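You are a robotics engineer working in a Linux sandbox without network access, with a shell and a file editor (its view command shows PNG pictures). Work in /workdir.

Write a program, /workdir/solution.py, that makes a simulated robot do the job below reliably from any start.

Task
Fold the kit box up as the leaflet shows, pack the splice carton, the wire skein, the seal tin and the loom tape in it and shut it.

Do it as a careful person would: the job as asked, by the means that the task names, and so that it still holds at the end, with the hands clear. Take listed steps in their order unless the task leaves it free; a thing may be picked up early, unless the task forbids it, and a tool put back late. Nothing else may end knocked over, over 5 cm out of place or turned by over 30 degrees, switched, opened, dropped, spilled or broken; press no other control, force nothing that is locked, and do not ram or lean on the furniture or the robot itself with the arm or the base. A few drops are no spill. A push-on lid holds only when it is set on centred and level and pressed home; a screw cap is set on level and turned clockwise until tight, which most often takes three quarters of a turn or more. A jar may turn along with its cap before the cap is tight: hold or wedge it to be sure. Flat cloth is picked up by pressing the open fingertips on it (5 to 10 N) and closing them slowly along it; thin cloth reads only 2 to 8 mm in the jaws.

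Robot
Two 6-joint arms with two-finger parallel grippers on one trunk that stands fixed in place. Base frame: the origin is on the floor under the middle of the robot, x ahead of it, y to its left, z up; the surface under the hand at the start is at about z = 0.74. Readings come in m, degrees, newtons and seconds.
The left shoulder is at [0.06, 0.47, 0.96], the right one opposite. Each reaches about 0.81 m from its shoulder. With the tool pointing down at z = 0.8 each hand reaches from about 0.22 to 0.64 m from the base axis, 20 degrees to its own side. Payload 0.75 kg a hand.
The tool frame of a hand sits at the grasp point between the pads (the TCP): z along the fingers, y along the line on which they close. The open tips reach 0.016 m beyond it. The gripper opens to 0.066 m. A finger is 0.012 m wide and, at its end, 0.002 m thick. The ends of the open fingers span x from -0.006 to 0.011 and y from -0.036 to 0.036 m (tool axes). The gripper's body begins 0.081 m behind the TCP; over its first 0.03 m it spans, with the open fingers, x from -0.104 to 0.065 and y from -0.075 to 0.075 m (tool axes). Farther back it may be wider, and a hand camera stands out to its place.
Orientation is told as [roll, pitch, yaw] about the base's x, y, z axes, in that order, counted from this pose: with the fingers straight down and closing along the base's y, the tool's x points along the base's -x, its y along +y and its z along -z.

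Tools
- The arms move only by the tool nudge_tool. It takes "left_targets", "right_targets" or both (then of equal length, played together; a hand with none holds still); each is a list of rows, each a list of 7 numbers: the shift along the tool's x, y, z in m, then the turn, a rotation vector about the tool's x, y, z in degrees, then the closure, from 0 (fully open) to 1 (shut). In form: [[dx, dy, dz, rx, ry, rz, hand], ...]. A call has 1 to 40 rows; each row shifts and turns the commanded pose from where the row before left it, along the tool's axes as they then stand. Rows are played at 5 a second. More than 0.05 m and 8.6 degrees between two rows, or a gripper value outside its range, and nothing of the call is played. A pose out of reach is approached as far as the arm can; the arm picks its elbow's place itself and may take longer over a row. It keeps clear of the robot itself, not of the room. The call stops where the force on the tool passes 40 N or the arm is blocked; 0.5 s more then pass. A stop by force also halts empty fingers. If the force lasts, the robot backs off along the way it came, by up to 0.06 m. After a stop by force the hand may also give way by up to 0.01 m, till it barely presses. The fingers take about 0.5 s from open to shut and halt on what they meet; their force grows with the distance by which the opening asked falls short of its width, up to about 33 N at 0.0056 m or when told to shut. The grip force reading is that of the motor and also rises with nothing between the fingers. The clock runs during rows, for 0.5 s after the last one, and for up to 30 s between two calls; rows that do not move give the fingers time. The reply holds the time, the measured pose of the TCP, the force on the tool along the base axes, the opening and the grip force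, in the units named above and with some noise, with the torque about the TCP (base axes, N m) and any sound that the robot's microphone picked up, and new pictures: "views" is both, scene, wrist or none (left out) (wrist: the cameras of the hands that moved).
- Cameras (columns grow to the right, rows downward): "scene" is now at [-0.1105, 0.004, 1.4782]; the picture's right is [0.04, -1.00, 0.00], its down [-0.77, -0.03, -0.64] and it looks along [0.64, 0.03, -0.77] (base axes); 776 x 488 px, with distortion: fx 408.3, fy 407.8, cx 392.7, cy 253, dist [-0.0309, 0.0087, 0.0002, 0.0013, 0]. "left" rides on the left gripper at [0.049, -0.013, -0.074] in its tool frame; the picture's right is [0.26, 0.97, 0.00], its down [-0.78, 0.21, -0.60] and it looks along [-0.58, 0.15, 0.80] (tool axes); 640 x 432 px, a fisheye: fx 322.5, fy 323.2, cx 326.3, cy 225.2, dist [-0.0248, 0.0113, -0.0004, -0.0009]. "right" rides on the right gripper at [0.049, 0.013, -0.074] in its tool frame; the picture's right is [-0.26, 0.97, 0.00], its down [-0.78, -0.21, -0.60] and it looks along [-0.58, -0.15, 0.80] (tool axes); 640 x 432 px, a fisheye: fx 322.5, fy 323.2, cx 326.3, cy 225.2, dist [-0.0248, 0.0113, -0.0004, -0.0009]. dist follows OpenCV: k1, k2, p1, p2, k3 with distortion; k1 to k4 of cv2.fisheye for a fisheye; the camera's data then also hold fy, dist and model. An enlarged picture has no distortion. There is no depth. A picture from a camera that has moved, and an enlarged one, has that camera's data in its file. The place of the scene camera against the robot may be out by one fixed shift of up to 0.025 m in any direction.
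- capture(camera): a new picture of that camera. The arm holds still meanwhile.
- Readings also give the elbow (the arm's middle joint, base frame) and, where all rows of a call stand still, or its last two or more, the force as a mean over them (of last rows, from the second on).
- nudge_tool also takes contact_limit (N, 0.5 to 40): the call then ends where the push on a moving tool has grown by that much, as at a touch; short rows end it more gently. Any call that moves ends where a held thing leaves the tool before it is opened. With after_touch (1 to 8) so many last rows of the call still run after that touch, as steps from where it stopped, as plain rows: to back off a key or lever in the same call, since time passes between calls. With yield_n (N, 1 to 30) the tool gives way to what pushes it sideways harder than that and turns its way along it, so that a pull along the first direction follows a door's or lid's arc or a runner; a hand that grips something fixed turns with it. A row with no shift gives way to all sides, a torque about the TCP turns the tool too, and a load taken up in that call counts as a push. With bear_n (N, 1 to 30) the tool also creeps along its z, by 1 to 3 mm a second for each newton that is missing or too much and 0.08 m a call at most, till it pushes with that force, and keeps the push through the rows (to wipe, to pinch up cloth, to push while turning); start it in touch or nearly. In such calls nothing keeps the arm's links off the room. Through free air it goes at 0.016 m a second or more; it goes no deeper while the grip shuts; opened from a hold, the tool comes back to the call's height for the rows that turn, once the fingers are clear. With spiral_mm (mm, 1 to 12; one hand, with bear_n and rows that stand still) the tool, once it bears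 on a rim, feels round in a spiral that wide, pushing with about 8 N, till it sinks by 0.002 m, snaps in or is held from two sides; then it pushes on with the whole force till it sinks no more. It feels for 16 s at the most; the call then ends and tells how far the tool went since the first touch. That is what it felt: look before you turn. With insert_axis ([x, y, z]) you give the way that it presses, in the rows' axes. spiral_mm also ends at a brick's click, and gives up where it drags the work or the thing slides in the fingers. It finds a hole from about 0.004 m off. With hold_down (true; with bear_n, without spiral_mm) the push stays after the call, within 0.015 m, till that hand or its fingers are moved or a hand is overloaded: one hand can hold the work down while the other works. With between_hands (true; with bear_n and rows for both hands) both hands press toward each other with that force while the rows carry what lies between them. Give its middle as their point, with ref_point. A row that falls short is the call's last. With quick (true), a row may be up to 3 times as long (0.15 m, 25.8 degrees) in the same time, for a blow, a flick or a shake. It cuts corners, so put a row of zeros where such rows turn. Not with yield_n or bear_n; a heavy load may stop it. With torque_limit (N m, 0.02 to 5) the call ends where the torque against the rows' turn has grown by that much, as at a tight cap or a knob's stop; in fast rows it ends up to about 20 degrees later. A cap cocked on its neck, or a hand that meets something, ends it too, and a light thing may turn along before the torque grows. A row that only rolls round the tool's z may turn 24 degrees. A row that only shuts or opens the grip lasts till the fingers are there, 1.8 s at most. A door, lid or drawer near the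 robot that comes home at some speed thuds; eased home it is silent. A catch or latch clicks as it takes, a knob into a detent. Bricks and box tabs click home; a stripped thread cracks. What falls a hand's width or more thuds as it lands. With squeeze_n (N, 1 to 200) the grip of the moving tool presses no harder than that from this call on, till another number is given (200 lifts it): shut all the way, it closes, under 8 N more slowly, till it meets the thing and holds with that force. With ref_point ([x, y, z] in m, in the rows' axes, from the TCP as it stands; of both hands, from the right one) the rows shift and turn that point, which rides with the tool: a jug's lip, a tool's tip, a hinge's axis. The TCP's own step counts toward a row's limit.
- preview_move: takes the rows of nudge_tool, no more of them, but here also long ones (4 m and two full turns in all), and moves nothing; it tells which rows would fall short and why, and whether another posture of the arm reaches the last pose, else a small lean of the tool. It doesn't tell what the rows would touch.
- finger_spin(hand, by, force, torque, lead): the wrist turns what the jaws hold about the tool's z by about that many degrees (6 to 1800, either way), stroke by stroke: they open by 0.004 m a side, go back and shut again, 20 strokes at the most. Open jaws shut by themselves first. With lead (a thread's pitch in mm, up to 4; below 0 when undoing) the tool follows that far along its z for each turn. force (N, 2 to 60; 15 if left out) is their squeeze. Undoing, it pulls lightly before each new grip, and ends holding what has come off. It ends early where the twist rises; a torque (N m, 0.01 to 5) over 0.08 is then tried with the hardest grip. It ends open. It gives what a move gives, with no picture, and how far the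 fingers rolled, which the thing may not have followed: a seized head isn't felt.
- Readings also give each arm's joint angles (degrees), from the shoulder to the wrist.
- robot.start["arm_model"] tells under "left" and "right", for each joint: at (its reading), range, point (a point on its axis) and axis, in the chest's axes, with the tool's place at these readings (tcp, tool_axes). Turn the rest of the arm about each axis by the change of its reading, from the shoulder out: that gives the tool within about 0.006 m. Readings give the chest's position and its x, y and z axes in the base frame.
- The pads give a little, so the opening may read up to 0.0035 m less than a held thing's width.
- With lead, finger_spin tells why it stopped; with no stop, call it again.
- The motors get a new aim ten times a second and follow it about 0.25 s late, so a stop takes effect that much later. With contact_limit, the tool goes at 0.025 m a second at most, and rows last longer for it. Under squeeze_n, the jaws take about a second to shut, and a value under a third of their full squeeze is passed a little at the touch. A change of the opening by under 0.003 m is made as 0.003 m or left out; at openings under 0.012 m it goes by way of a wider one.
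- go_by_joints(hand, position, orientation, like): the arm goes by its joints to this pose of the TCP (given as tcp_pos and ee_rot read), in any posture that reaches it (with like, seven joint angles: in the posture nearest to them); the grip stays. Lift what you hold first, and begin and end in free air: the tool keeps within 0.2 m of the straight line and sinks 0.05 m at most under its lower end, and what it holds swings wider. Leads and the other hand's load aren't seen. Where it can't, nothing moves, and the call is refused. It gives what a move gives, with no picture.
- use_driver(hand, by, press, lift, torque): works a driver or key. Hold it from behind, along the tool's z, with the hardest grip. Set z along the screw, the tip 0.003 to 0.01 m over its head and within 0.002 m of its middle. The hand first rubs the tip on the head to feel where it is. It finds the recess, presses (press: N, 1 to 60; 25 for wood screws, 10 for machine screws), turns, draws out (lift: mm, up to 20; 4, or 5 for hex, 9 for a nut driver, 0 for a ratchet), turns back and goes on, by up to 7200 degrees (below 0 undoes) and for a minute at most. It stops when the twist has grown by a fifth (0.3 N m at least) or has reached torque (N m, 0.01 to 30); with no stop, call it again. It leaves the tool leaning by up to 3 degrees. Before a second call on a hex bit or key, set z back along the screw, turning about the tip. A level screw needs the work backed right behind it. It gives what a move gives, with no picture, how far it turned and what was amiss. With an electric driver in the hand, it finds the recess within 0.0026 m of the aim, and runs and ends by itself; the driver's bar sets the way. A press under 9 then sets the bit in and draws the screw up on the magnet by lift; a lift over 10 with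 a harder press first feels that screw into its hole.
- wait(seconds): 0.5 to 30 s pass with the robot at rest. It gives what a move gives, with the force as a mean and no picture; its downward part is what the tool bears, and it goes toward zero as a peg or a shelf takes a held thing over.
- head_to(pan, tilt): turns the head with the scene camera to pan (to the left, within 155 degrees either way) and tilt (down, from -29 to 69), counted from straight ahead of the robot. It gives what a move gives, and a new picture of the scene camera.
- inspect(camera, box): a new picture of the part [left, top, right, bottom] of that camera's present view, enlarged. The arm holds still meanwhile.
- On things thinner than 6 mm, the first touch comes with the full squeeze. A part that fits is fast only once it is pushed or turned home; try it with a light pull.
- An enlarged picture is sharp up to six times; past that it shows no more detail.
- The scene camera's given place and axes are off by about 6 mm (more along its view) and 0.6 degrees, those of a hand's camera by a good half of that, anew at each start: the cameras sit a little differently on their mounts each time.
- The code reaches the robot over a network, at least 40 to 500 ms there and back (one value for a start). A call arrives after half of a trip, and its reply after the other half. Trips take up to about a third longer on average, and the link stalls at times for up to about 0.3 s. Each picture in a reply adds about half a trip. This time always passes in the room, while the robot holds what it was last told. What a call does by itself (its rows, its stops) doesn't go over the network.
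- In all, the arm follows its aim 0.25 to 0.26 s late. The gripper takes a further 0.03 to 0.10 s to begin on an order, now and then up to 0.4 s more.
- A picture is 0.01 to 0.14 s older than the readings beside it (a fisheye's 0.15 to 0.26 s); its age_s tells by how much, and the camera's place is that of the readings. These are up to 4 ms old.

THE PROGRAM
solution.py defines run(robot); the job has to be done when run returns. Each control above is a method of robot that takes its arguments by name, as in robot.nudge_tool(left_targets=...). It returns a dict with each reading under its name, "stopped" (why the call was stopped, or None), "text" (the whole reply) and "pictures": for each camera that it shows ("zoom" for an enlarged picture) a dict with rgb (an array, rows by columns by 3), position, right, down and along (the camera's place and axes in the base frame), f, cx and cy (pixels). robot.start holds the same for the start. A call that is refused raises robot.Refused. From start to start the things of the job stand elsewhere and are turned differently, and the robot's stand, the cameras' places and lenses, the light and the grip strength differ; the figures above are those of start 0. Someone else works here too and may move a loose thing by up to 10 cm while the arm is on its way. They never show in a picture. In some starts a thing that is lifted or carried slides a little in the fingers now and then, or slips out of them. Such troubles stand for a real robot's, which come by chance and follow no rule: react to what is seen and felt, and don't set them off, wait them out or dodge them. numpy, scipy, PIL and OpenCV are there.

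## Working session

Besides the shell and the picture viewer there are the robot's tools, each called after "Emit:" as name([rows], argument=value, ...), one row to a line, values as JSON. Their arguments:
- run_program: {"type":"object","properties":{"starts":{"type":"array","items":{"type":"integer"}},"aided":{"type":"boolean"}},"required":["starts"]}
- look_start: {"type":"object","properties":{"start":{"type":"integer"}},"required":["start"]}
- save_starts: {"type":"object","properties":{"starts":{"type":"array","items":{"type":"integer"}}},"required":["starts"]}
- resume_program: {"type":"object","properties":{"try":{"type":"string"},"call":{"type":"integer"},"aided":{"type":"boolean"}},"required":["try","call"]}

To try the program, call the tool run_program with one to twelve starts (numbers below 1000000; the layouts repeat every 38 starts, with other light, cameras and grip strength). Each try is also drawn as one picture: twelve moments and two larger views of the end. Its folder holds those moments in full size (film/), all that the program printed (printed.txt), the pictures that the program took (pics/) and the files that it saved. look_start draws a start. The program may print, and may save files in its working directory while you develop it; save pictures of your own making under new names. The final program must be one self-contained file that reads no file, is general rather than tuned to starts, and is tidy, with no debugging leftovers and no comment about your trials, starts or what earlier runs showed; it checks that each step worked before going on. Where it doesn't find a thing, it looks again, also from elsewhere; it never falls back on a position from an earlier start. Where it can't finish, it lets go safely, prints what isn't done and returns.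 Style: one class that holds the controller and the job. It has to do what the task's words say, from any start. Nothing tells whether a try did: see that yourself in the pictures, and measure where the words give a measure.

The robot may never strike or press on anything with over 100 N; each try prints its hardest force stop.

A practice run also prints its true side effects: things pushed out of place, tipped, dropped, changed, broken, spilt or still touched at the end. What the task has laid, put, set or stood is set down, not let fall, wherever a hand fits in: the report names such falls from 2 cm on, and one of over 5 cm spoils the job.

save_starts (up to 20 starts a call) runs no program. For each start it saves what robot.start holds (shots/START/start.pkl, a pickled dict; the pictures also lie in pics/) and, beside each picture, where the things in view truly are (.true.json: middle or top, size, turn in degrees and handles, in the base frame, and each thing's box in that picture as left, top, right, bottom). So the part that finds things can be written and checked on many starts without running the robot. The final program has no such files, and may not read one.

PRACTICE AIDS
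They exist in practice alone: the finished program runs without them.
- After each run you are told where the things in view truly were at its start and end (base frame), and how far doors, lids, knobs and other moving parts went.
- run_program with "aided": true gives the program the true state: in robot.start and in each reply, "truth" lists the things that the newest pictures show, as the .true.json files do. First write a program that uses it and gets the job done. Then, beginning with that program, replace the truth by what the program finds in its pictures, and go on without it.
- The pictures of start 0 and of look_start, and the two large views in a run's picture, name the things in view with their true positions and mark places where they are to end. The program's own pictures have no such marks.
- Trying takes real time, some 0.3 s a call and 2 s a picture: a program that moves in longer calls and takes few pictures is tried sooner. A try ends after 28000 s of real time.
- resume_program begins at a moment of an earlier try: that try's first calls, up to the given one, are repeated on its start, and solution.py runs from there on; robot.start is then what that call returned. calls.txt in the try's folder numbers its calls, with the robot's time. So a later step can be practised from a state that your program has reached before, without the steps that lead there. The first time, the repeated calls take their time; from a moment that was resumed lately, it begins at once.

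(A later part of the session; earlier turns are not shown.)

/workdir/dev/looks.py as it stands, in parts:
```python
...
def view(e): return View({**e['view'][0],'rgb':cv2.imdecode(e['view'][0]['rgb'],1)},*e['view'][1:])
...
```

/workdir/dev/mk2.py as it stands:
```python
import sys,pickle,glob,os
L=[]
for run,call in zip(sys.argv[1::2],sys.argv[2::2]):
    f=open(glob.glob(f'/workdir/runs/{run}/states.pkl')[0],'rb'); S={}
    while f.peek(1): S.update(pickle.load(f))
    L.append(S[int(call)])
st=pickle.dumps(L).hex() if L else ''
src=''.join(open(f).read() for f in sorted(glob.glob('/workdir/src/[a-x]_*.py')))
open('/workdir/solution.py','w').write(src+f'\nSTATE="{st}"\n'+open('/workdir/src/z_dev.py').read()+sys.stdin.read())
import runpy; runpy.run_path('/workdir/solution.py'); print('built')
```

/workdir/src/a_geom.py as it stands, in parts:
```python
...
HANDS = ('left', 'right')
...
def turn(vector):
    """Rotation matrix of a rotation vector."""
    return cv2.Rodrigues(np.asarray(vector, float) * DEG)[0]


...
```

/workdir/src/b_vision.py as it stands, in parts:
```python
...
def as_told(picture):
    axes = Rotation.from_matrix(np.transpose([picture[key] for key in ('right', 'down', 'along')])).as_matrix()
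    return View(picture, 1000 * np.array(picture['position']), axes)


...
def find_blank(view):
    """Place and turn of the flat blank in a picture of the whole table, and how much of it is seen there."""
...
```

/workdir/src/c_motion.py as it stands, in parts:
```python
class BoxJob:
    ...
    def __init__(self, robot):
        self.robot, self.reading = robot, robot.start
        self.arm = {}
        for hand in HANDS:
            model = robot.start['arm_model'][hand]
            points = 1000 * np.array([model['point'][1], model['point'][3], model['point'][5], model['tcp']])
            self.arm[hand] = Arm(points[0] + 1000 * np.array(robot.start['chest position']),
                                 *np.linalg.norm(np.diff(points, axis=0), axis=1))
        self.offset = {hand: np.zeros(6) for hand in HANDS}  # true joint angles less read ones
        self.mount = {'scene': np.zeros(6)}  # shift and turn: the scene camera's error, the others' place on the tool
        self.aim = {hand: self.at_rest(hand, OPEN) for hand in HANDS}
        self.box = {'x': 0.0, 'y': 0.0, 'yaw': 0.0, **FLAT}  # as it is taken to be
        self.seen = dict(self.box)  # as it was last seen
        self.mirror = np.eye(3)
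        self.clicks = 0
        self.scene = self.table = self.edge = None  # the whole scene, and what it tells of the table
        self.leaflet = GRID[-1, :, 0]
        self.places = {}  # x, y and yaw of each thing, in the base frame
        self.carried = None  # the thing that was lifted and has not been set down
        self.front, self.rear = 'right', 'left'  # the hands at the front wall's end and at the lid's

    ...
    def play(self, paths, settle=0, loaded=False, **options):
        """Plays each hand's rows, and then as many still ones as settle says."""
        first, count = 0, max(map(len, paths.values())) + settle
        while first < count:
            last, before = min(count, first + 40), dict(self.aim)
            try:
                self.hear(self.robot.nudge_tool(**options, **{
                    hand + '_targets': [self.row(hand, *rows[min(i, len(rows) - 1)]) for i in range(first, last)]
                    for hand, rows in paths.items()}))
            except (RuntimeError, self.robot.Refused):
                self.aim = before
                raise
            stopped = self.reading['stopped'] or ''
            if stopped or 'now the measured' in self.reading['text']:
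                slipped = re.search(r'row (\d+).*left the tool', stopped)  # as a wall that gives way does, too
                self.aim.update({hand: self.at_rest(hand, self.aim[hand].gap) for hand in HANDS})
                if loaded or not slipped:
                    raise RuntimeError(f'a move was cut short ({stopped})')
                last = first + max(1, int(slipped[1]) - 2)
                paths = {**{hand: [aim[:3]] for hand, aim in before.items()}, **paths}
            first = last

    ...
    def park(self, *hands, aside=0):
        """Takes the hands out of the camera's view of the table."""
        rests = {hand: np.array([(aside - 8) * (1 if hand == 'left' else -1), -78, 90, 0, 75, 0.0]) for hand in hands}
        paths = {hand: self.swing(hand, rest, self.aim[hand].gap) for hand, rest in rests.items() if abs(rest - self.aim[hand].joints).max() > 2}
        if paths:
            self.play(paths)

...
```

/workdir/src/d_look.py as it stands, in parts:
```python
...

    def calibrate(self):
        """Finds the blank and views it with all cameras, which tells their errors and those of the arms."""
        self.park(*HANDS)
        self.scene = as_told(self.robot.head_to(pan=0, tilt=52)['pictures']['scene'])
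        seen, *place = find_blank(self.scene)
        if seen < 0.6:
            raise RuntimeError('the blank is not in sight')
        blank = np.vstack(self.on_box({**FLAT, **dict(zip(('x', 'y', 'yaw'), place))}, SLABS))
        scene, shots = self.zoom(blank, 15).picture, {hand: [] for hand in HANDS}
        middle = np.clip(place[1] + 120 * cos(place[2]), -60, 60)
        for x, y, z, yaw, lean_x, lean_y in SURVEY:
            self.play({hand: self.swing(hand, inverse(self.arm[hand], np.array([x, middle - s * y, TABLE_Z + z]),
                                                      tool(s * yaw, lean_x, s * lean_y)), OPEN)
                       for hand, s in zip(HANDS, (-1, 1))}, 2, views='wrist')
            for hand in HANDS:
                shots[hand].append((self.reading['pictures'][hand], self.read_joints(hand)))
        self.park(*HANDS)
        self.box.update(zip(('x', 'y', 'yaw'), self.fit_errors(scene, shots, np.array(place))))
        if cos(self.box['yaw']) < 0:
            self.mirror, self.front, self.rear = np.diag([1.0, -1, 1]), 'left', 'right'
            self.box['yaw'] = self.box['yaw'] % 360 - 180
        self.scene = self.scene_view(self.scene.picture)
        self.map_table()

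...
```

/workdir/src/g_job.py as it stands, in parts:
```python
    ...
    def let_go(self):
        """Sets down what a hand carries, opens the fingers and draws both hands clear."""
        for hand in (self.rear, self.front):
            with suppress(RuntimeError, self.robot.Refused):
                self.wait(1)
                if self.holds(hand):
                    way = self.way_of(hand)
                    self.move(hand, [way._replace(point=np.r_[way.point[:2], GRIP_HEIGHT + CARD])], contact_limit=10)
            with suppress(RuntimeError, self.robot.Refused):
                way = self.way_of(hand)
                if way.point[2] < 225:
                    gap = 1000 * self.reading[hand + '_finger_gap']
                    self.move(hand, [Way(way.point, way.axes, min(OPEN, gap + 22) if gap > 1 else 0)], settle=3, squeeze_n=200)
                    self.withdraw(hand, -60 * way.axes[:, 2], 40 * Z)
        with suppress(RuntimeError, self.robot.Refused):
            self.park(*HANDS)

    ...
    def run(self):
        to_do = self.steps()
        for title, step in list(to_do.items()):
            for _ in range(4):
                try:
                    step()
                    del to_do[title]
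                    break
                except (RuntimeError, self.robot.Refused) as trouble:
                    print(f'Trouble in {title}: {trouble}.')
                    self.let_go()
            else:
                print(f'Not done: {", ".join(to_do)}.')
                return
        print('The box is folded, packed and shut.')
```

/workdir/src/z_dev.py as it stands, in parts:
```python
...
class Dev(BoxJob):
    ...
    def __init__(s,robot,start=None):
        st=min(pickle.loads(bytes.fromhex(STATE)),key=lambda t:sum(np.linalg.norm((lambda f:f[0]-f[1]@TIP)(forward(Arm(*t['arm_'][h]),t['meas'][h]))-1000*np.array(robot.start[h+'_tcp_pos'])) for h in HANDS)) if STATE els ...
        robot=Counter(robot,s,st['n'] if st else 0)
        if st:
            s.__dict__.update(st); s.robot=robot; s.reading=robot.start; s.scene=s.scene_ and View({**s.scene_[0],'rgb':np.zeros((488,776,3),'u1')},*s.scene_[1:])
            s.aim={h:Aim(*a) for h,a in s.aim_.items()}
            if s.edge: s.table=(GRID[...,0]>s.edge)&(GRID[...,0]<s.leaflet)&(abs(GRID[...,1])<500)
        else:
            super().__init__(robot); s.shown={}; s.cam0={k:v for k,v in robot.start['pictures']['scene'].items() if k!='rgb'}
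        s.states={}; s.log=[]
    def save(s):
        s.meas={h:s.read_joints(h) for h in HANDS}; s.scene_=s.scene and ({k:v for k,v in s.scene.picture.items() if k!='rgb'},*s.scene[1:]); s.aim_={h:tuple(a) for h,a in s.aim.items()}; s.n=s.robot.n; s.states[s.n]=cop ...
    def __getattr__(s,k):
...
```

```bash
cd /workdir && grep -hE "push_ov.*!!" runs/*_start*/trace.txt | cut -c1-200 | tail -8; echo; grep -A12 -m1 "DO push_over far" runs/116_start196/trace.txt | cut -c1-150; sed -n 88,112p runs/115_start196/calls.txt | awk '{printf "%s:%s:%s ", $1,$2,substr($4,1,4)}'; ls runs/115_start196/film; ls runs/115_start196/pics | grep png | sed -n 30,50p | tr '\n' ' '
```

```text
90 DO push_over far side
91   approac r 120,-70,87 e1,1,0 F-4,-3,1 g55.9 | 
92   approac r 120,-69,10 e1,1,3 F-2,-2,0 g55.9 | 
93   push_ov r 98,-68,24 e1,3,0 F8,3,-3 g56.3 | fS=42
94   push_ov r 90,-87,33 e2,0,2 F7,2,-1 g56.7 | fS=67 X=426
95   push_ov r 83,-94,38 e2,2,5 F8,3,2 g56.3 | ffE=-1 fS=95
96   push_ov r 67,-94,31 e0,2,3 F8,2,2 g56.1 | fS=118
97   push_ov r 54,-93,23 e4,0,3 F6,2,5 g56.3 | fS=135
98   push_ov r 51,-94,21 e-3,-1,-2 F4,-3,13 g56.5 | ffE=-9 fS=140 fbE=-9
99   push_ov r 49,-94,20 e-2,0,-1 F12,4,5 g56.7 | ffE=-20 fS=143 fbE=-17
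101   push_ov r 90,-99,32 e0,-3,-2 F-5,-3,1 g55.9 | ffE=-8 fS=87 fbE=-8
102   withdra r 90,-100,102 e0,-3,-2 F1,1,-2 g55.9 | ffE=-4 fS=84
103   park r -1,-374,241 e1,-1,0 F3,0,1 g55.9 | 
88:177.0:wait 89:178.4:nudg 90:180.2:nudg 91:181.8:wait 92:183.1:nudg 93:184.9:nudg 94:188.3:nudg 95:188.4:insp 96:191.3:nudg 97:192.9:nudg 98:194.3:nudg 99:196.9:nudg 100:198.6:nudg 101:201.0:nudg 102:203.4:nudg 103:205.2:nudg 104:207.0:nudg 105:209.4:nudg 106:209.5:insp 107:213.8:nudg 108:215.4:nudg 109:217.0:nudg 110:217.1:insp 111:220.8:nudg 112:222.4:nudg 00_0s.png
01_35s.png
02_70s.png
03_108s.png
04_153s.png
05_215s.png
06_299s.png
07_414s.png
08_570s.png
09_670s.png
10_791s.png
11_914s.png
025_left.png 035_right.png 037_right.png 047_right.png 048_right.png 059_zoom.png 073_zoom.png 078_zoom.png 092_zoom.png 102_zoom.png 121_zoom.png 134_zoom.png 139_zoom.png 155_zoom.png 158_zoom.png 171_zoom.png 175_zoom.png 188_zoom.png 200_zoom.png 209_zoom.png 224_zoom.png 
```

```bash
cd /workdir && cat > solution.py <<'E'
def run(robot):
    print(robot.start['text'][:900])
    robot.inspect(camera='scene', box=[230,120,600,380])
E
```

```text
(no output)
```

Emit:
resume_program(try="runs/115_start196", call=87)

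```text
start 196: the program ran to its end; ended at 176 s after 1 calls; force stops 1, the hardest at 40 N; side effects: rk box right side is still touched; rk box right front ear is still touched; picture: runs/117_start196/film.png
truly, at the start (base frame, m): kit box middle [0.506, 0.009, 0.741], turned -12.0 degrees; splice carton middle [0.518, -0.403, 0.75], turned -83.0 degrees; kit box inside top [0.507, 0.011, 0.743], turned -12.0 degrees; wire skein middle [0.414, 0.434, 0.749], turned 155.0 degrees; seal tin middle [0.506, -0.29, 0.749], turned 58.0 degrees; loom tape middle [0.426, -0.368, 0.749], turned -85.0 degrees; kit box left side middle [0.394, 0.034, 0.741], turned to 0.0 degrees (shut 90.0, open 0.0); kit box left back ear middle [0.42, 0.152, 0.741], turned to 0.0 degrees (shut 90.0, open 0.0); kit box left front ear middle [0.367, -0.085, 0.741], turned to -0.0 degrees (shut 90.0, open 0.0); kit box back wall middle [0.532, 0.127, 0.741], turned to -0.0 degrees (shut 90.0, open 0.0); kit box left lid wing middle [0.455, 0.266, 0.741], turned to 0.0 degrees (shut 90.0, open 0.0); kit box front wall middle [0.481, -0.109, 0.741], turned to -0.0 degrees (shut 90.0, open 0.0); kit box wall top middle [0.475, -0.135, 0.741], turned to -0.0 degrees (shut 90.0, open 0.0); kit box lid middle [0.557, 0.24, 0.741], turned to 0.0 degrees (shut 90.0, open 0.0); kit box inner wall middle [0.469, -0.162, 0.741], turned to 0.0 degrees (shut 90.0, open 0.0); kit box right side middle [0.619, -0.016, 0.741], turned to 0.0 degrees (shut 90.0, open 0.0)
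truly, at the end (base frame, m): kit box middle [0.398, -0.042, 0.742], turned -8.0 degrees; splice carton middle [0.518, -0.403, 0.75], turned -83.0 degrees; kit box inside top [0.398, -0.04, 0.743], turned -8.0 degrees; wire skein middle [0.661, 0.436, 0.749], turned 168.0 degrees; seal tin middle [0.611, -0.4, 0.749], turned 52.0 degrees; loom tape middle [0.423, -0.399, 0.749], turned -89.0 degrees; kit box right front ear middle [0.476, -0.176, 0.765], turned to 5.7 degrees (shut 90.0, open 0.0); kit box right side middle [0.496, -0.056, 0.764], turned to 71.8 degrees (shut 90.0, open 0.0); kit box back wall middle [0.414, 0.078, 0.742], turned to -0.0 degrees (shut 90.0, open 0.0); kit box front wall middle [0.381, -0.162, 0.742], turned to 0.0 degrees (shut 90.0, open 0.0); kit box wall top middle [0.377, -0.189, 0.742], turned to 0.2 degrees (shut 90.0, open 0.0); kit box right back ear middle [0.512, 0.063, 0.764], turned to 0.0 degrees (shut 90.0, open 0.0); kit box left side middle [0.283, -0.026, 0.742], turned to 0.0 degrees (shut 90.0, open 0.0); kit box inner wall middle [0.373, -0.215, 0.742], turned to 0.4 degrees (shut 90.0, open 0.0); kit box left back ear middle [0.3, 0.093, 0.742], turned to 0.1 degrees (shut 90.0, open 0.0); kit box left front ear middle [0.266, -0.147, 0.742], turned to -0.0 degrees (shut 90.0, open 0.0)
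truly, parts that move: kit box left side turns from 90 (shut) to 0 (open) degrees: 0 at the start, 0 to 0 on the way, 0 at the end; kit box left back ear turns from 90 (shut) to 0 (open) degrees: 0 at the start, 0 to 0.1 on the way, 0.1 at the end; kit box left front ear turns from 90 (shut) to 0 (open) degrees: -0 at the start, -0 to -0 on the way, -0 at the end; kit box back wall turns from 90 (shut) to 0 (open) degrees: -0 at the start, -0 to -0 on the way, -0 at the end; kit box left lid wing turns from 90 (shut) to 0 (open) degrees: 0 at the start, 0 to 0 on the way, 0 at the end; kit box front wall turns from 90 (shut) to 0 (open) degrees: -0 at the start, -0.2 to 0.1 on the way, 0 at the end; kit box wall top turns from 90 (shut) to 0 (open) degrees: -0 at the start, -0 to 0.2 on the way, 0.2 at the end; kit box lid turns from 90 (shut) to 0 (open) degrees: 0 at the start, 0 to 0 on the way, -0 at the end
time_s: 175.4
left_tcp_pos: [0.4126, -0.0137, 0.7633]
left_ee_rot: [-19.0, 22.8, 66.3]
left_wrist_force: [-1.1, -0.2, 0.5]
left_torque: [-0.03, -0.02, 0.05]
left_finger_gap: 0.0
left_finger_force: 0.1
left_joint angles: [50.5, 48.5, 0.0, 77.6, 22.6, 28.2, 103.0]
left_elbow: [0.2281, 0.266, 1.1139]
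right_tcp_pos: [0.4875, -0.1469, 0.7753]
right_ee_rot: [3.3, 1.3, -35.6]
right_wrist_force: [1.4, 1.0, -0.6]
right_torque: [0.0, -0.02, 0.01]
right_finger_gap: 0.0559
right_finger_force: 0.0
right_joint angles: [36.2, 47.9, 0.0, 70.5, 2.6, 58.9, 70.5]
right_elbow: [0.272, -0.3152, 1.1171]
right joints allow a turn about the tool's z of: [100.0, -240.0]
chest position: [0.0001, 0.0002, 0.96]
chest axes: [[1.0, 0.0, 0.0], [0.0, 1.0, 0.0], [0.0, 0.0, 1.0]]
head pan, tilt: [0.0, 52.0]
stops so far: 1, the hardest at 40 N
stopped in row 3 (left hand): the force on the tool passed its limit at 40 N (
```

```bash
cd /workdir && cp dev/final_v1.py solution.py; cp $(ls runs/117_start196/pics/*zoom.png | tail -1) dev/m.png
```

```text
(no output)
```

View /workdir/dev/m.png

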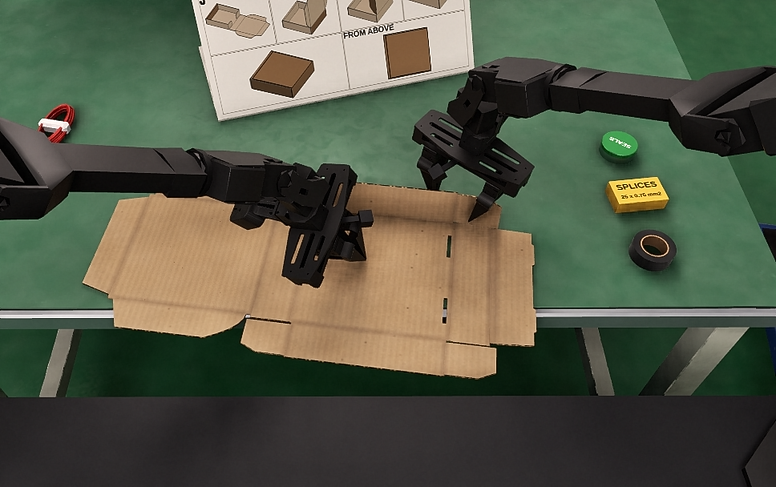

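```bash
cd /workdir && python3 - <<'E'
import sys; sys.path.insert(0,'/workdir/dev'); from ed import *
if 'def seek_blank' not in open('src/d_look.py').read():
    sub('d','''    def calibrate(self):
        """Finds the blank and views it with all cameras, which tells their errors and those of the arms."""
        self.park(*HANDS)
        self.scene = as_told(self.robot.head_to(pan=0, tilt=52)['pictures']['scene'])
        seen, *place = find_blank(self.scene)
        if seen < 0.6:
            raise RuntimeError('the blank is not in sight')
''','''    def seek_blank(self):
        """Turns the head until the flat blank is in view. Returns its place and turn."""
        self.park(*HANDS)
        for tilt, pan in product((52, 35), (0, 25, -25)):
            self.scene = as_told(self.robot.head_to(pan=pan, tilt=tilt)['pictures']['scene'])
            seen, *place = find_blank(self.scene)
            if seen > 0.6:
                return place
        raise RuntimeError('the blank is not in sight')

    def calibrate(self):
        """Finds the blank and views it with all cameras, which tells their errors and those of the arms."""
        place = self.seek_blank()
''')
    sub('c',"        self.robot, self.reading = robot, robot.start\n","        self.robot, self.reading = robot, robot.start\n        self.mishaps = (RuntimeError, robot.Refused, ValueError, cv2.error)  # the last two: a picture that allows no fit\n",
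        "except (RuntimeError, self.robot.Refused):","except self.mishaps:")
    s=open('src/g_job.py').read().replace("suppress(RuntimeError, self.robot.Refused)","suppress(*self.mishaps)").replace("except (RuntimeError, self.robot.Refused) as","except self.mishaps as"); open('src/g_job.py','w').write(s)
    sub('z',"not in('robot',","not in('robot','mishaps',","s.__dict__.update(st); s.robot=robot;","s.__dict__.update(st); s.robot=robot; s.mishaps=(RuntimeError,robot.Refused);")
E
grep -n "mishaps" src/[a-x]*.py | cut -c1-120; echo 'def run(robot): Dev(robot).go(patience=8)' | python3 dev/mk2.py
```

```text
src/c_motion.py:8:        self.mishaps = (RuntimeError, robot.Refused, ValueError, cv2.error)  # the last two: a picture
src/c_motion.py:133:            except self.mishaps:
src/g_job.py:198:            with suppress(*self.mishaps):
src/g_job.py:203:            with suppress(*self.mishaps):
src/g_job.py:209:        with suppress(*self.mishaps):
src/g_job.py:231:                except self.mishaps as trouble:
built
```

Emit:
run_program(starts=[1142,1144,1149,1152,1153,1154,1156,1158,1159,1162,1164,1167], aided=true)

```text
start 1142: the program ran to its end; ended at 1028 s after 433 calls; force stops 0; side effects: none; picture: runs/118_start1142/film.png
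truly, at the start (base frame, m): kit box middle [0.381, -0.006, 0.741], turned 19.0 degrees; splice carton middle [0.296, -0.304, 0.75], turned -36.0 degrees; kit box inside top [0.381, -0.004, 0.743], turned 19.0 degrees; wire skein middle [0.503, 0.327, 0.749], turned 22.0 degrees; seal tin middle [0.541, -0.256, 0.749], turned -36.0 degrees; loom tape middle [0.539, -0.38, 0.749], turned 110.0 degrees; kit box back wall middle [0.342, 0.108, 0.741], turned to -0.0 degrees (shut 90.0, open 0.0); kit box left back ear middle [0.233, 0.07, 0.741], turned to 0.0 degrees (shut 90.0, open 0.0); kit box right back ear middle [0.451, 0.145, 0.741], turned to 0.0 degrees (shut 90.0, open 0.0); kit box lid middle [0.304, 0.217, 0.741], turned to 0.0 degrees (shut 90.0, open 0.0); kit box left side middle [0.272, -0.044, 0.741], turned to 0.0 degrees (shut 90.0, open 0.0); kit box right side middle [0.491, 0.032, 0.741], turned to 0.0 degrees (shut 90.0, open 0.0); kit box left front ear middle [0.312, -0.159, 0.741], turned to -0.0 degrees (shut 90.0, open 0.0); kit box left lid wing middle [0.203, 0.186, 0.741], turned to 0.0 degrees (shut 90.0, open 0.0); kit box right lid wing middle [0.403, 0.255, 0.741], turned to 0.0 degrees (shut 90.0, open 0.0); kit box inner wall middle [0.438, -0.172, 0.741], turned to 0.0 degrees (shut 90.0, open 0.0)
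truly, at the end (base frame, m): kit box middle [0.405, -0.021, 0.741], turned -1.0 degrees; kit box inside top [0.405, -0.019, 0.743], turned -1.0 degrees; wire skein middle [0.362, 0.011, 0.752], turned -92.0 degrees; kit box wall top middle [0.404, -0.114, 0.79], turned to 88.5 degrees (shut 90.0, open 0.0); kit box front wall middle [0.404, -0.118, 0.766], turned to 89.4 degrees (shut 90.0, open 0.0); kit box inner wall middle [0.404, -0.11, 0.766], turned to 90.7 degrees (shut 90.0, open 0.0); kit box lid flap middle [0.404, -0.106, 0.765], turned to 85.8 degrees (shut 90.0, open 0.0); kit box left front ear middle [0.342, -0.113, 0.765], turned to 89.6 degrees (shut 90.0, open 0.0); kit box back wall middle [0.407, 0.077, 0.766], turned to 87.5 degrees (shut 90.0, open 0.0); kit box left back ear middle [0.342, 0.073, 0.765], turned to 89.5 degrees (shut 90.0, open 0.0)
truly, parts that move: kit box back wall turns from 90 (shut) to 0 (open) degrees: -0 at the start, -0 to 90.6 on the way, 87.5 at the end; kit box left back ear turns from 90 (shut) to 0 (open) degrees: 0 at the start, -68.4 to 164.4 on the way, 89.5 at the end; kit box right back ear turns from 90 (shut) to 0 (open) degrees: 0 at the start, -26.6 to 152.8 on the way, 89.5 at the end; kit box lid turns from 90 (shut) to 0 (open) degrees: 0 at the start, -2.6 to 93.9 on the way, 93.9 at the end; kit box left side turns from 90 (shut) to 0 (open) degrees: 0 at the start, 0 to 157.7 on the way, 90.4 at the end; kit box right side turns from 90 (shut) to 0 (open) degrees: 0 at the start, 0 to 145.7 on the way, 89.4 at the end; kit box left front ear turns from 90 (shut) to 0 (open) degrees: -0 at the start, -68.5 to 157.6 on the way, 89.6 at the end; kit box left lid wing turns from 90 (shut) to 0 (open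) degrees: 0 at the start, 0 to 170.8 on the way, 97.1 at the end
The box is folded, packed and shut.

start 1144: the program ran to its end; ended at 853 s after 405 calls; force stops 0; side effects: none; picture: runs/118_start1144/film.png
truly, at the start (base frame, m): kit box middle [0.394, -0.069, 0.741], turned -20.0 degrees; splice carton middle [0.328, -0.353, 0.75], turned 6.0 degrees; kit box inside top [0.395, -0.068, 0.743], turned -20.0 degrees; wire skein middle [0.417, 0.386, 0.749], turned -172.0 degrees; seal tin middle [0.539, -0.403, 0.749], turned -141.0 degrees; loom tape middle [0.325, -0.517, 0.749], turned -136.0 degrees; kit box left side middle [0.286, -0.029, 0.741], turned to 0.0 degrees (shut 90.0, open 0.0); kit box left back ear middle [0.328, 0.083, 0.741], turned to 0.0 degrees (shut 90.0, open 0.0); kit box left front ear middle [0.243, -0.144, 0.741], turned to -0.0 degrees (shut 90.0, open 0.0); kit box back wall middle [0.436, 0.044, 0.741], turned to -0.0 degrees (shut 90.0, open 0.0); kit box front wall middle [0.352, -0.183, 0.741], turned to -0.0 degrees (shut 90.0, open 0.0); kit box wall top middle [0.343, -0.208, 0.741], turned to -0.0 degrees (shut 90.0, open 0.0); kit box left lid wing middle [0.379, 0.192, 0.741], turned to 0.0 degrees (shut 90.0, open 0.0); kit box inner wall middle [0.333, -0.234, 0.741], turned to 0.0 degrees (shut 90.0, open 0.0); kit box right side middle [0.503, -0.11, 0.741], turned to 0.0 degrees (shut 90.0, open 0.0); kit box lid middle [0.477, 0.152, 0.741], turned to 0.0 degrees (shut 90.0, open 0.0)
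truly, at the end (base frame, m): kit box middle [0.404, -0.03, 0.741], turned 0.0 degrees; kit box inside top [0.404, -0.028, 0.743], turned 0.0 degrees; wire skein middle [0.36, 0.0, 0.752], turned 89.0 degrees; kit box wall top middle [0.404, -0.124, 0.79], turned to 88.0 degrees (shut 90.0, open 0.0); kit box front wall middle [0.404, -0.127, 0.766], turned to 89.4 degrees (shut 90.0, open 0.0); kit box inner wall middle [0.404, -0.12, 0.766], turned to 91.1 degrees (shut 90.0, open 0.0); kit box lid flap middle [0.404, -0.116, 0.763], turned to 86.2 degrees (shut 90.0, open 0.0); kit box left front ear middle [0.342, -0.123, 0.766], turned to 89.6 degrees (shut 90.0, open 0.0); kit box back wall middle [0.404, 0.067, 0.766], turned to 88.3 degrees (shut 90.0, open 0.0); kit box left back ear middle [0.34, 0.063, 0.766], turned to 90.5 degrees (shut 90.0, open 0.0); kit box lid middle [0.404, -0.024, 0.786], turned to 93.7 degrees (shut 90.0, open 0.0)
truly, parts that move: kit box left side turns from 90 (shut) to 0 (open) degrees: 0 at the start, 0 to 145 on the way, 89.3 at the end; kit box left back ear turns from 90 (shut) to 0 (open) degrees: 0 at the start, -24.6 to 162.8 on the way, 90.5 at the end; kit box left front ear turns from 90 (shut) to 0 (open) degrees: -0 at the start, -25.3 to 155.7 on the way, 89.6 at the end; kit box back wall turns from 90 (shut) to 0 (open) degrees: -0 at the start, -0.4 to 90.6 on the way, 88.3 at the end; kit box front wall turns from 90 (shut) to 0 (open) degrees: -0 at the start, -0 to 92.6 on the way, 89.4 at the end; kit box wall top turns from 90 (shut) to 0 (open) degrees: -0 at the start, -0.2 to 96.6 on the way, 88 at the end; kit box left lid wing turns from 90 (shut) to 0 (open) degrees: 0 at the start, 0 to 172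 on the way, 96.3 at the end; kit box inner wall turns from 90 (shut) to 0 (open) degrees: 0 at the start, 0 to 110.8 on the way, 91.1 at the end
The box is folded, packed and shut.

start 1149: the program ran to its end; ended at 1062 s after 509 calls; force stops 0; side effects: none; picture: runs/118_start1149/film.png
truly, at the start (base frame, m): kit box middle [0.431, -0.092, 0.741], turned 8.0 degrees; splice carton middle [0.367, -0.497, 0.75], turned 106.0 degrees; kit box inside top [0.431, -0.09, 0.743], turned 8.0 degrees; wire skein middle [0.35, 0.422, 0.749], turned -156.0 degrees; seal tin middle [0.482, -0.387, 0.749], turned -64.0 degrees; loom tape middle [0.611, -0.316, 0.749], turned -108.0 degrees; kit box left back ear middle [0.3, 0.011, 0.741], turned to 0.0 degrees (shut 90.0, open 0.0); kit box back wall middle [0.414, 0.028, 0.741], turned to -0.0 degrees (shut 90.0, open 0.0); kit box left lid wing middle [0.293, 0.131, 0.741], turned to 0.0 degrees (shut 90.0, open 0.0); kit box lid middle [0.399, 0.142, 0.741], turned to 0.0 degrees (shut 90.0, open 0.0); kit box left side middle [0.317, -0.108, 0.741], turned to 0.0 degrees (shut 90.0, open 0.0); kit box right back ear middle [0.529, 0.043, 0.741], turned to 0.0 degrees (shut 90.0, open 0.0); kit box left front ear middle [0.334, -0.229, 0.741], turned to -0.0 degrees (shut 90.0, open 0.0); kit box right lid wing middle [0.503, 0.16, 0.741], turned to 0.0 degrees (shut 90.0, open 0.0); kit box inner wall middle [0.455, -0.265, 0.741], turned to 0.0 degrees (shut 90.0, open 0.0); kit box wall top middle [0.452, -0.239, 0.741], turned to -0.0 degrees (shut 90.0, open 0.0)
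truly, at the end (base frame, m): kit box middle [0.414, -0.026, 0.741], turned -1.0 degrees; kit box inside top [0.414, -0.025, 0.743], turned -1.0 degrees; wire skein middle [0.371, 0.001, 0.752], turned 88.0 degrees; kit box wall top middle [0.412, -0.12, 0.79], turned to 87.4 degrees (shut 90.0, open 0.0); kit box front wall middle [0.412, -0.123, 0.766], turned to 89.4 degrees (shut 90.0, open 0.0); kit box inner wall middle [0.412, -0.116, 0.766], turned to 91.8 degrees (shut 90.0, open 0.0); kit box lid flap middle [0.412, -0.112, 0.764], turned to 86.7 degrees (shut 90.0, open 0.0); kit box left front ear middle [0.349, -0.118, 0.766], turned to 89.6 degrees (shut 90.0, open 0.0); kit box back wall middle [0.416, 0.071, 0.766], turned to 88.6 degrees (shut 90.0, open 0.0); kit box left back ear middle [0.351, 0.068, 0.766], turned to 90.6 degrees (shut 90.0, open 0.0)
truly, parts that move: kit box left back ear turns from 90 (shut) to 0 (open) degrees: 0 at the start, -38.8 to 164.8 on the way, 90.6 at the end; kit box back wall turns from 90 (shut) to 0 (open) degrees: -0 at the start, -0 to 90.6 on the way, 88.6 at the end; kit box left lid wing turns from 90 (shut) to 0 (open) degrees: 0 at the start, 0 to 169.6 on the way, 95 at the end; kit box lid turns from 90 (shut) to 0 (open) degrees: 0 at the start, -2.5 to 93.2 on the way, 93.2 at the end; kit box left side turns from 90 (shut) to 0 (open) degrees: 0 at the start, 0 to 149.3 on the way, 89.2 at the end; kit box right back ear turns from 90 (shut) to 0 (open) degrees: 0 at the start, -25.9 to 156 on the way, 90.9 at the end; kit box left front ear turns from 90 (shut) to 0 (open) degrees: -0 at the start, -39 to 157.2 on the way, 89.6 at the end; kit box right lid wing turns from 90 (shut) to 0 (open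) degrees: 0 at the start, -1.6 to 172 on the way, 96.7 at the end
Trouble in raising the far side: the far side does not take its fold.
The box is folded, packed and shut.

start 1152: the program ran to its end; ended at 770 s after 383 calls; force stops 0; side effects: none; picture: runs/118_start1152/film.png
truly, at the start (base frame, m): kit box middle [0.449, -0.144, 0.741], turned -1.0 degrees; splice carton middle [0.441, -0.494, 0.75], turned 76.0 degrees; kit box inside top [0.449, -0.143, 0.743], turned -1.0 degrees; wire skein middle [0.336, 0.314, 0.749], turned 142.0 degrees; seal tin middle [0.62, -0.458, 0.749], turned -86.0 degrees; loom tape middle [0.607, -0.384, 0.749], turned 173.0 degrees; kit box left back ear middle [0.336, -0.022, 0.741], turned to 0.0 degrees (shut 90.0, open 0.0); kit box left side middle [0.333, -0.142, 0.741], turned to 0.0 degrees (shut 90.0, open 0.0); kit box left lid wing middle [0.347, 0.097, 0.741], turned to 0.0 degrees (shut 90.0, open 0.0); kit box inner wall middle [0.445, -0.32, 0.741], turned to 0.0 degrees (shut 90.0, open 0.0); kit box wall top middle [0.446, -0.293, 0.741], turned to -0.0 degrees (shut 90.0, open 0.0); kit box back wall middle [0.451, -0.024, 0.741], turned to -0.0 degrees (shut 90.0, open 0.0); kit box front wall middle [0.446, -0.265, 0.741], turned to -0.0 degrees (shut 90.0, open 0.0); kit box left front ear middle [0.331, -0.265, 0.741], turned to -0.0 degrees (shut 90.0, open 0.0); kit box lid middle [0.453, 0.092, 0.741], turned to 0.0 degrees (shut 90.0, open 0.0); kit box right front ear middle [0.562, -0.269, 0.741], turned to -0.0 degrees (shut 90.0, open 0.0)
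truly, at the end (base frame, m): kit box middle [0.405, -0.024, 0.741], turned 0.0 degrees; kit box inside top [0.405, -0.023, 0.743], turned 0.0 degrees; wire skein middle [0.362, 0.002, 0.752], turned 91.0 degrees; kit box wall top middle [0.406, -0.118, 0.79], turned to 88.5 degrees (shut 90.0, open 0.0); kit box front wall middle [0.406, -0.121, 0.766], turned to 89.4 degrees (shut 90.0, open 0.0); kit box inner wall middle [0.406, -0.114, 0.766], turned to 90.6 degrees (shut 90.0, open 0.0); kit box lid flap middle [0.406, -0.11, 0.764], turned to 86.5 degrees (shut 90.0, open 0.0); kit box left front ear middle [0.343, -0.118, 0.766], turned to 89.6 degrees (shut 90.0, open 0.0); kit box back wall middle [0.404, 0.073, 0.766], turned to 88.4 degrees (shut 90.0, open 0.0); kit box left back ear middle [0.34, 0.068, 0.766], turned to 90.4 degrees (shut 90.0, open 0.0)
truly, parts that move: kit box left back ear turns from 90 (shut) to 0 (open) degrees: 0 at the start, -15.9 to 160.4 on the way, 90.4 at the end; kit box left side turns from 90 (shut) to 0 (open) degrees: 0 at the start, 0 to 141.9 on the way, 89.2 at the end; kit box left lid wing turns from 90 (shut) to 0 (open) degrees: 0 at the start, 0 to 172 on the way, 96.4 at the end; kit box inner wall turns from 90 (shut) to 0 (open) degrees: 0 at the start, 0 to 108.1 on the way, 90.6 at the end; kit box wall top turns from 90 (shut) to 0 (open) degrees: -0 at the start, -0.1 to 96.6 on the way, 88.5 at the end; kit box back wall turns from 90 (shut) to 0 (open) degrees: -0 at the start, -0 to 90.6 on the way, 88.4 at the end; kit box front wall turns from 90 (shut) to 0 (open) degrees: -0 at the start, -0 to 93.1 on the way, 89.4 at the end; kit box left front ear turns from 90 (shut) to 0 (open) degrees: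 -0 at the start, -17.8 to 152.6 on the way, 89.6 at the end
The box is folded, packed and shut.

start 1153: the program ran to its end; ended at 899 s after 387 calls; force stops 0; side effects: none; picture: runs/118_start1153/film.png
truly, at the start (base frame, m): kit box middle [0.446, -0.078, 0.741], turned 13.0 degrees; splice carton middle [0.419, -0.409, 0.75], turned 33.0 degrees; kit box inside top [0.446, -0.076, 0.743], turned 13.0 degrees; wire skein middle [0.428, 0.367, 0.749], turned 6.0 degrees; seal tin middle [0.64, -0.405, 0.749], turned -133.0 degrees; loom tape middle [0.335, -0.308, 0.749], turned 78.0 degrees; kit box left back ear middle [0.306, 0.013, 0.741], turned to 0.0 degrees (shut 90.0, open 0.0); kit box left front ear middle [0.362, -0.223, 0.741], turned to -0.0 degrees (shut 90.0, open 0.0); kit box left lid wing middle [0.288, 0.131, 0.741], turned to 0.0 degrees (shut 90.0, open 0.0); kit box left side middle [0.334, -0.104, 0.741], turned to 0.0 degrees (shut 90.0, open 0.0); kit box back wall middle [0.418, 0.04, 0.741], turned to -0.0 degrees (shut 90.0, open 0.0); kit box lid middle [0.391, 0.152, 0.741], turned to 0.0 degrees (shut 90.0, open 0.0); kit box inner wall middle [0.487, -0.248, 0.741], turned to 0.0 degrees (shut 90.0, open 0.0); kit box wall top middle [0.481, -0.222, 0.741], turned to 0.0 degrees (shut 90.0, open 0.0); kit box front wall middle [0.474, -0.195, 0.741], turned to -0.0 degrees (shut 90.0, open 0.0); kit box right back ear middle [0.53, 0.066, 0.741], turned to 0.0 degrees (shut 90.0, open 0.0)
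truly, at the end (base frame, m): kit box middle [0.411, -0.03, 0.741], turned 0.0 degrees; kit box inside top [0.411, -0.029, 0.743], turned 0.0 degrees; wire skein middle [0.366, -0.002, 0.752], turned -91.0 degrees; kit box wall top middle [0.41, -0.124, 0.79], turned to 88.8 degrees (shut 90.0, open 0.0); kit box front wall middle [0.41, -0.127, 0.766], turned to 89.4 degrees (shut 90.0, open 0.0); kit box inner wall middle [0.41, -0.12, 0.766], turned to 90.3 degrees (shut 90.0, open 0.0); kit box left front ear middle [0.348, -0.123, 0.766], turned to 89.6 degrees (shut 90.0, open 0.0); kit box lid flap middle [0.41, -0.116, 0.763], turned to 85.9 degrees (shut 90.0, open 0.0); kit box back wall middle [0.411, 0.067, 0.766], turned to 88.2 degrees (shut 90.0, open 0.0); kit box left back ear middle [0.346, 0.063, 0.766], turned to 90.4 degrees (shut 90.0, open 0.0); kit box lid middle [0.411, -0.024, 0.786], turned to 93.9 degrees (shut 90.0, open 0.0)
truly, parts that move: kit box left back ear turns from 90 (shut) to 0 (open) degrees: 0 at the start, -24.6 to 163.7 on the way, 90.4 at the end; kit box left front ear turns from 90 (shut) to 0 (open) degrees: -0 at the start, -25.3 to 155.2 on the way, 89.6 at the end; kit box left lid wing turns from 90 (shut) to 0 (open) degrees: 0 at the start, 0 to 170.6 on the way, 96.7 at the end; kit box left side turns from 90 (shut) to 0 (open) degrees: 0 at the start, 0 to 145 on the way, 89.2 at the end; kit box back wall turns from 90 (shut) to 0 (open) degrees: -0 at the start, -0 to 90.6 on the way, 88.2 at the end; kit box lid turns from 90 (shut) to 0 (open) degrees: 0 at the start, -2.9 to 93.9 on the way, 93.9 at the end; kit box inner wall turns from 90 (shut) to 0 (open) degrees: 0 at the start, 0 to 109.6 on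 the way, 90.3 at the end; kit box wall top turns from 90 (shut) to 0 (open) degrees: 0 at the start, -0.1 to 97.2 on the way, 88.8 at the end
The box is folded, packed and shut.

start 1154: the program ran to its end; ended at 984 s after 429 calls; force stops 0; side effects: none; picture: runs/118_start1154/film.png
truly, at the start (base frame, m): kit box middle [0.396, -0.092, 0.741], turned 3.0 degrees; splice carton middle [0.578, -0.267, 0.75], turned -91.0 degrees; kit box inside top [0.396, -0.09, 0.743], turned 3.0 degrees; wire skein middle [0.459, 0.384, 0.749], turned -114.0 degrees; seal tin middle [0.543, -0.368, 0.749], turned 0.0 degrees; loom tape middle [0.457, -0.435, 0.749], turned -117.0 degrees; kit box inner wall middle [0.405, -0.267, 0.741], turned to 0.0 degrees (shut 90.0, open 0.0); kit box wall top middle [0.404, -0.24, 0.741], turned to -0.0 degrees (shut 90.0, open 0.0); kit box front wall middle [0.402, -0.213, 0.741], turned to -0.0 degrees (shut 90.0, open 0.0); kit box left front ear middle [0.287, -0.22, 0.741], turned to -0.0 degrees (shut 90.0, open 0.0); kit box right front ear middle [0.518, -0.208, 0.741], turned to -0.0 degrees (shut 90.0, open 0.0); kit box left back ear middle [0.275, 0.022, 0.741], turned to 0.0 degrees (shut 90.0, open 0.0); kit box back wall middle [0.39, 0.029, 0.741], turned to -0.0 degrees (shut 90.0, open 0.0); kit box left lid wing middle [0.278, 0.142, 0.741], turned to 0.0 degrees (shut 90.0, open 0.0); kit box left side middle [0.281, -0.098, 0.741], turned to 0.0 degrees (shut 90.0, open 0.0); kit box lid middle [0.384, 0.144, 0.741], turned to 0.0 degrees (shut 90.0, open 0.0)
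truly, at the end (base frame, m): kit box middle [0.407, -0.029, 0.741], turned 0.0 degrees; kit box inside top [0.407, -0.027, 0.743], turned 0.0 degrees; wire skein middle [0.362, 0.003, 0.752], turned 90.0 degrees; kit box wall top middle [0.408, -0.122, 0.79], turned to 87.5 degrees (shut 90.0, open 0.0); kit box front wall middle [0.408, -0.125, 0.766], turned to 89.4 degrees (shut 90.0, open 0.0); kit box inner wall middle [0.408, -0.118, 0.766], turned to 91.7 degrees (shut 90.0, open 0.0); kit box left front ear middle [0.345, -0.122, 0.766], turned to 89.6 degrees (shut 90.0, open 0.0); kit box lid flap middle [0.408, -0.114, 0.763], turned to 85.3 degrees (shut 90.0, open 0.0); kit box back wall middle [0.406, 0.069, 0.766], turned to 87.6 degrees (shut 90.0, open 0.0); kit box left back ear middle [0.342, 0.064, 0.766], turned to 89.5 degrees (shut 90.0, open 0.0)
truly, parts that move: kit box inner wall turns from 90 (shut) to 0 (open) degrees: 0 at the start, 0 to 110.7 on the way, 91.7 at the end; kit box wall top turns from 90 (shut) to 0 (open) degrees: -0 at the start, -0.1 to 97.3 on the way, 87.5 at the end; kit box front wall turns from 90 (shut) to 0 (open) degrees: -0 at the start, -0 to 92.2 on the way, 89.4 at the end; kit box left front ear turns from 90 (shut) to 0 (open) degrees: -0 at the start, -43.4 to 154.5 on the way, 89.6 at the end; kit box right front ear turns from 90 (shut) to 0 (open) degrees: -0 at the start, -24.7 to 155.7 on the way, 89.6 at the end; kit box left back ear turns from 90 (shut) to 0 (open) degrees: 0 at the start, -43.1 to 164 on the way, 89.5 at the end; kit box back wall turns from 90 (shut) to 0 (open) degrees: -0 at the start, -0 to 90.6 on the way, 87.6 at the end; kit box left lid wing turns from 90 (shut)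 to 0 (open) degrees: 0 at the start, 0 to 172 on the way, 97.7 at the end
The box is folded, packed and shut.

start 1156: the program ran to its end; ended at 831 s after 417 calls; force stops 0; side effects: none; picture: runs/118_start1156/film.png
truly, at the start (base frame, m): kit box middle [0.405, -0.056, 0.741], turned -1.0 degrees; splice carton middle [0.364, -0.31, 0.75], turned 3.0 degrees; kit box inside top [0.406, -0.055, 0.743], turned -1.0 degrees; wire skein middle [0.541, 0.412, 0.749], turned 14.0 degrees; seal tin middle [0.589, -0.257, 0.749], turned -57.0 degrees; loom tape middle [0.361, -0.399, 0.749], turned -119.0 degrees; kit box left back ear middle [0.292, 0.066, 0.741], turned to 0.0 degrees (shut 90.0, open 0.0); kit box back wall middle [0.407, 0.065, 0.741], turned to -0.0 degrees (shut 90.0, open 0.0); kit box left side middle [0.29, -0.054, 0.741], turned to 0.0 degrees (shut 90.0, open 0.0); kit box left lid wing middle [0.303, 0.185, 0.741], turned to 0.0 degrees (shut 90.0, open 0.0); kit box lid middle [0.409, 0.18, 0.741], turned to 0.0 degrees (shut 90.0, open 0.0); kit box inner wall middle [0.403, -0.231, 0.741], turned to 0.0 degrees (shut 90.0, open 0.0); kit box wall top middle [0.403, -0.204, 0.741], turned to -0.0 degrees (shut 90.0, open 0.0); kit box right back ear middle [0.523, 0.062, 0.741], turned to 0.0 degrees (shut 90.0, open 0.0); kit box front wall middle [0.404, -0.177, 0.741], turned to -0.0 degrees (shut 90.0, open 0.0); kit box right side middle [0.521, -0.058, 0.741], turned to 0.0 degrees (shut 90.0, open 0.0)
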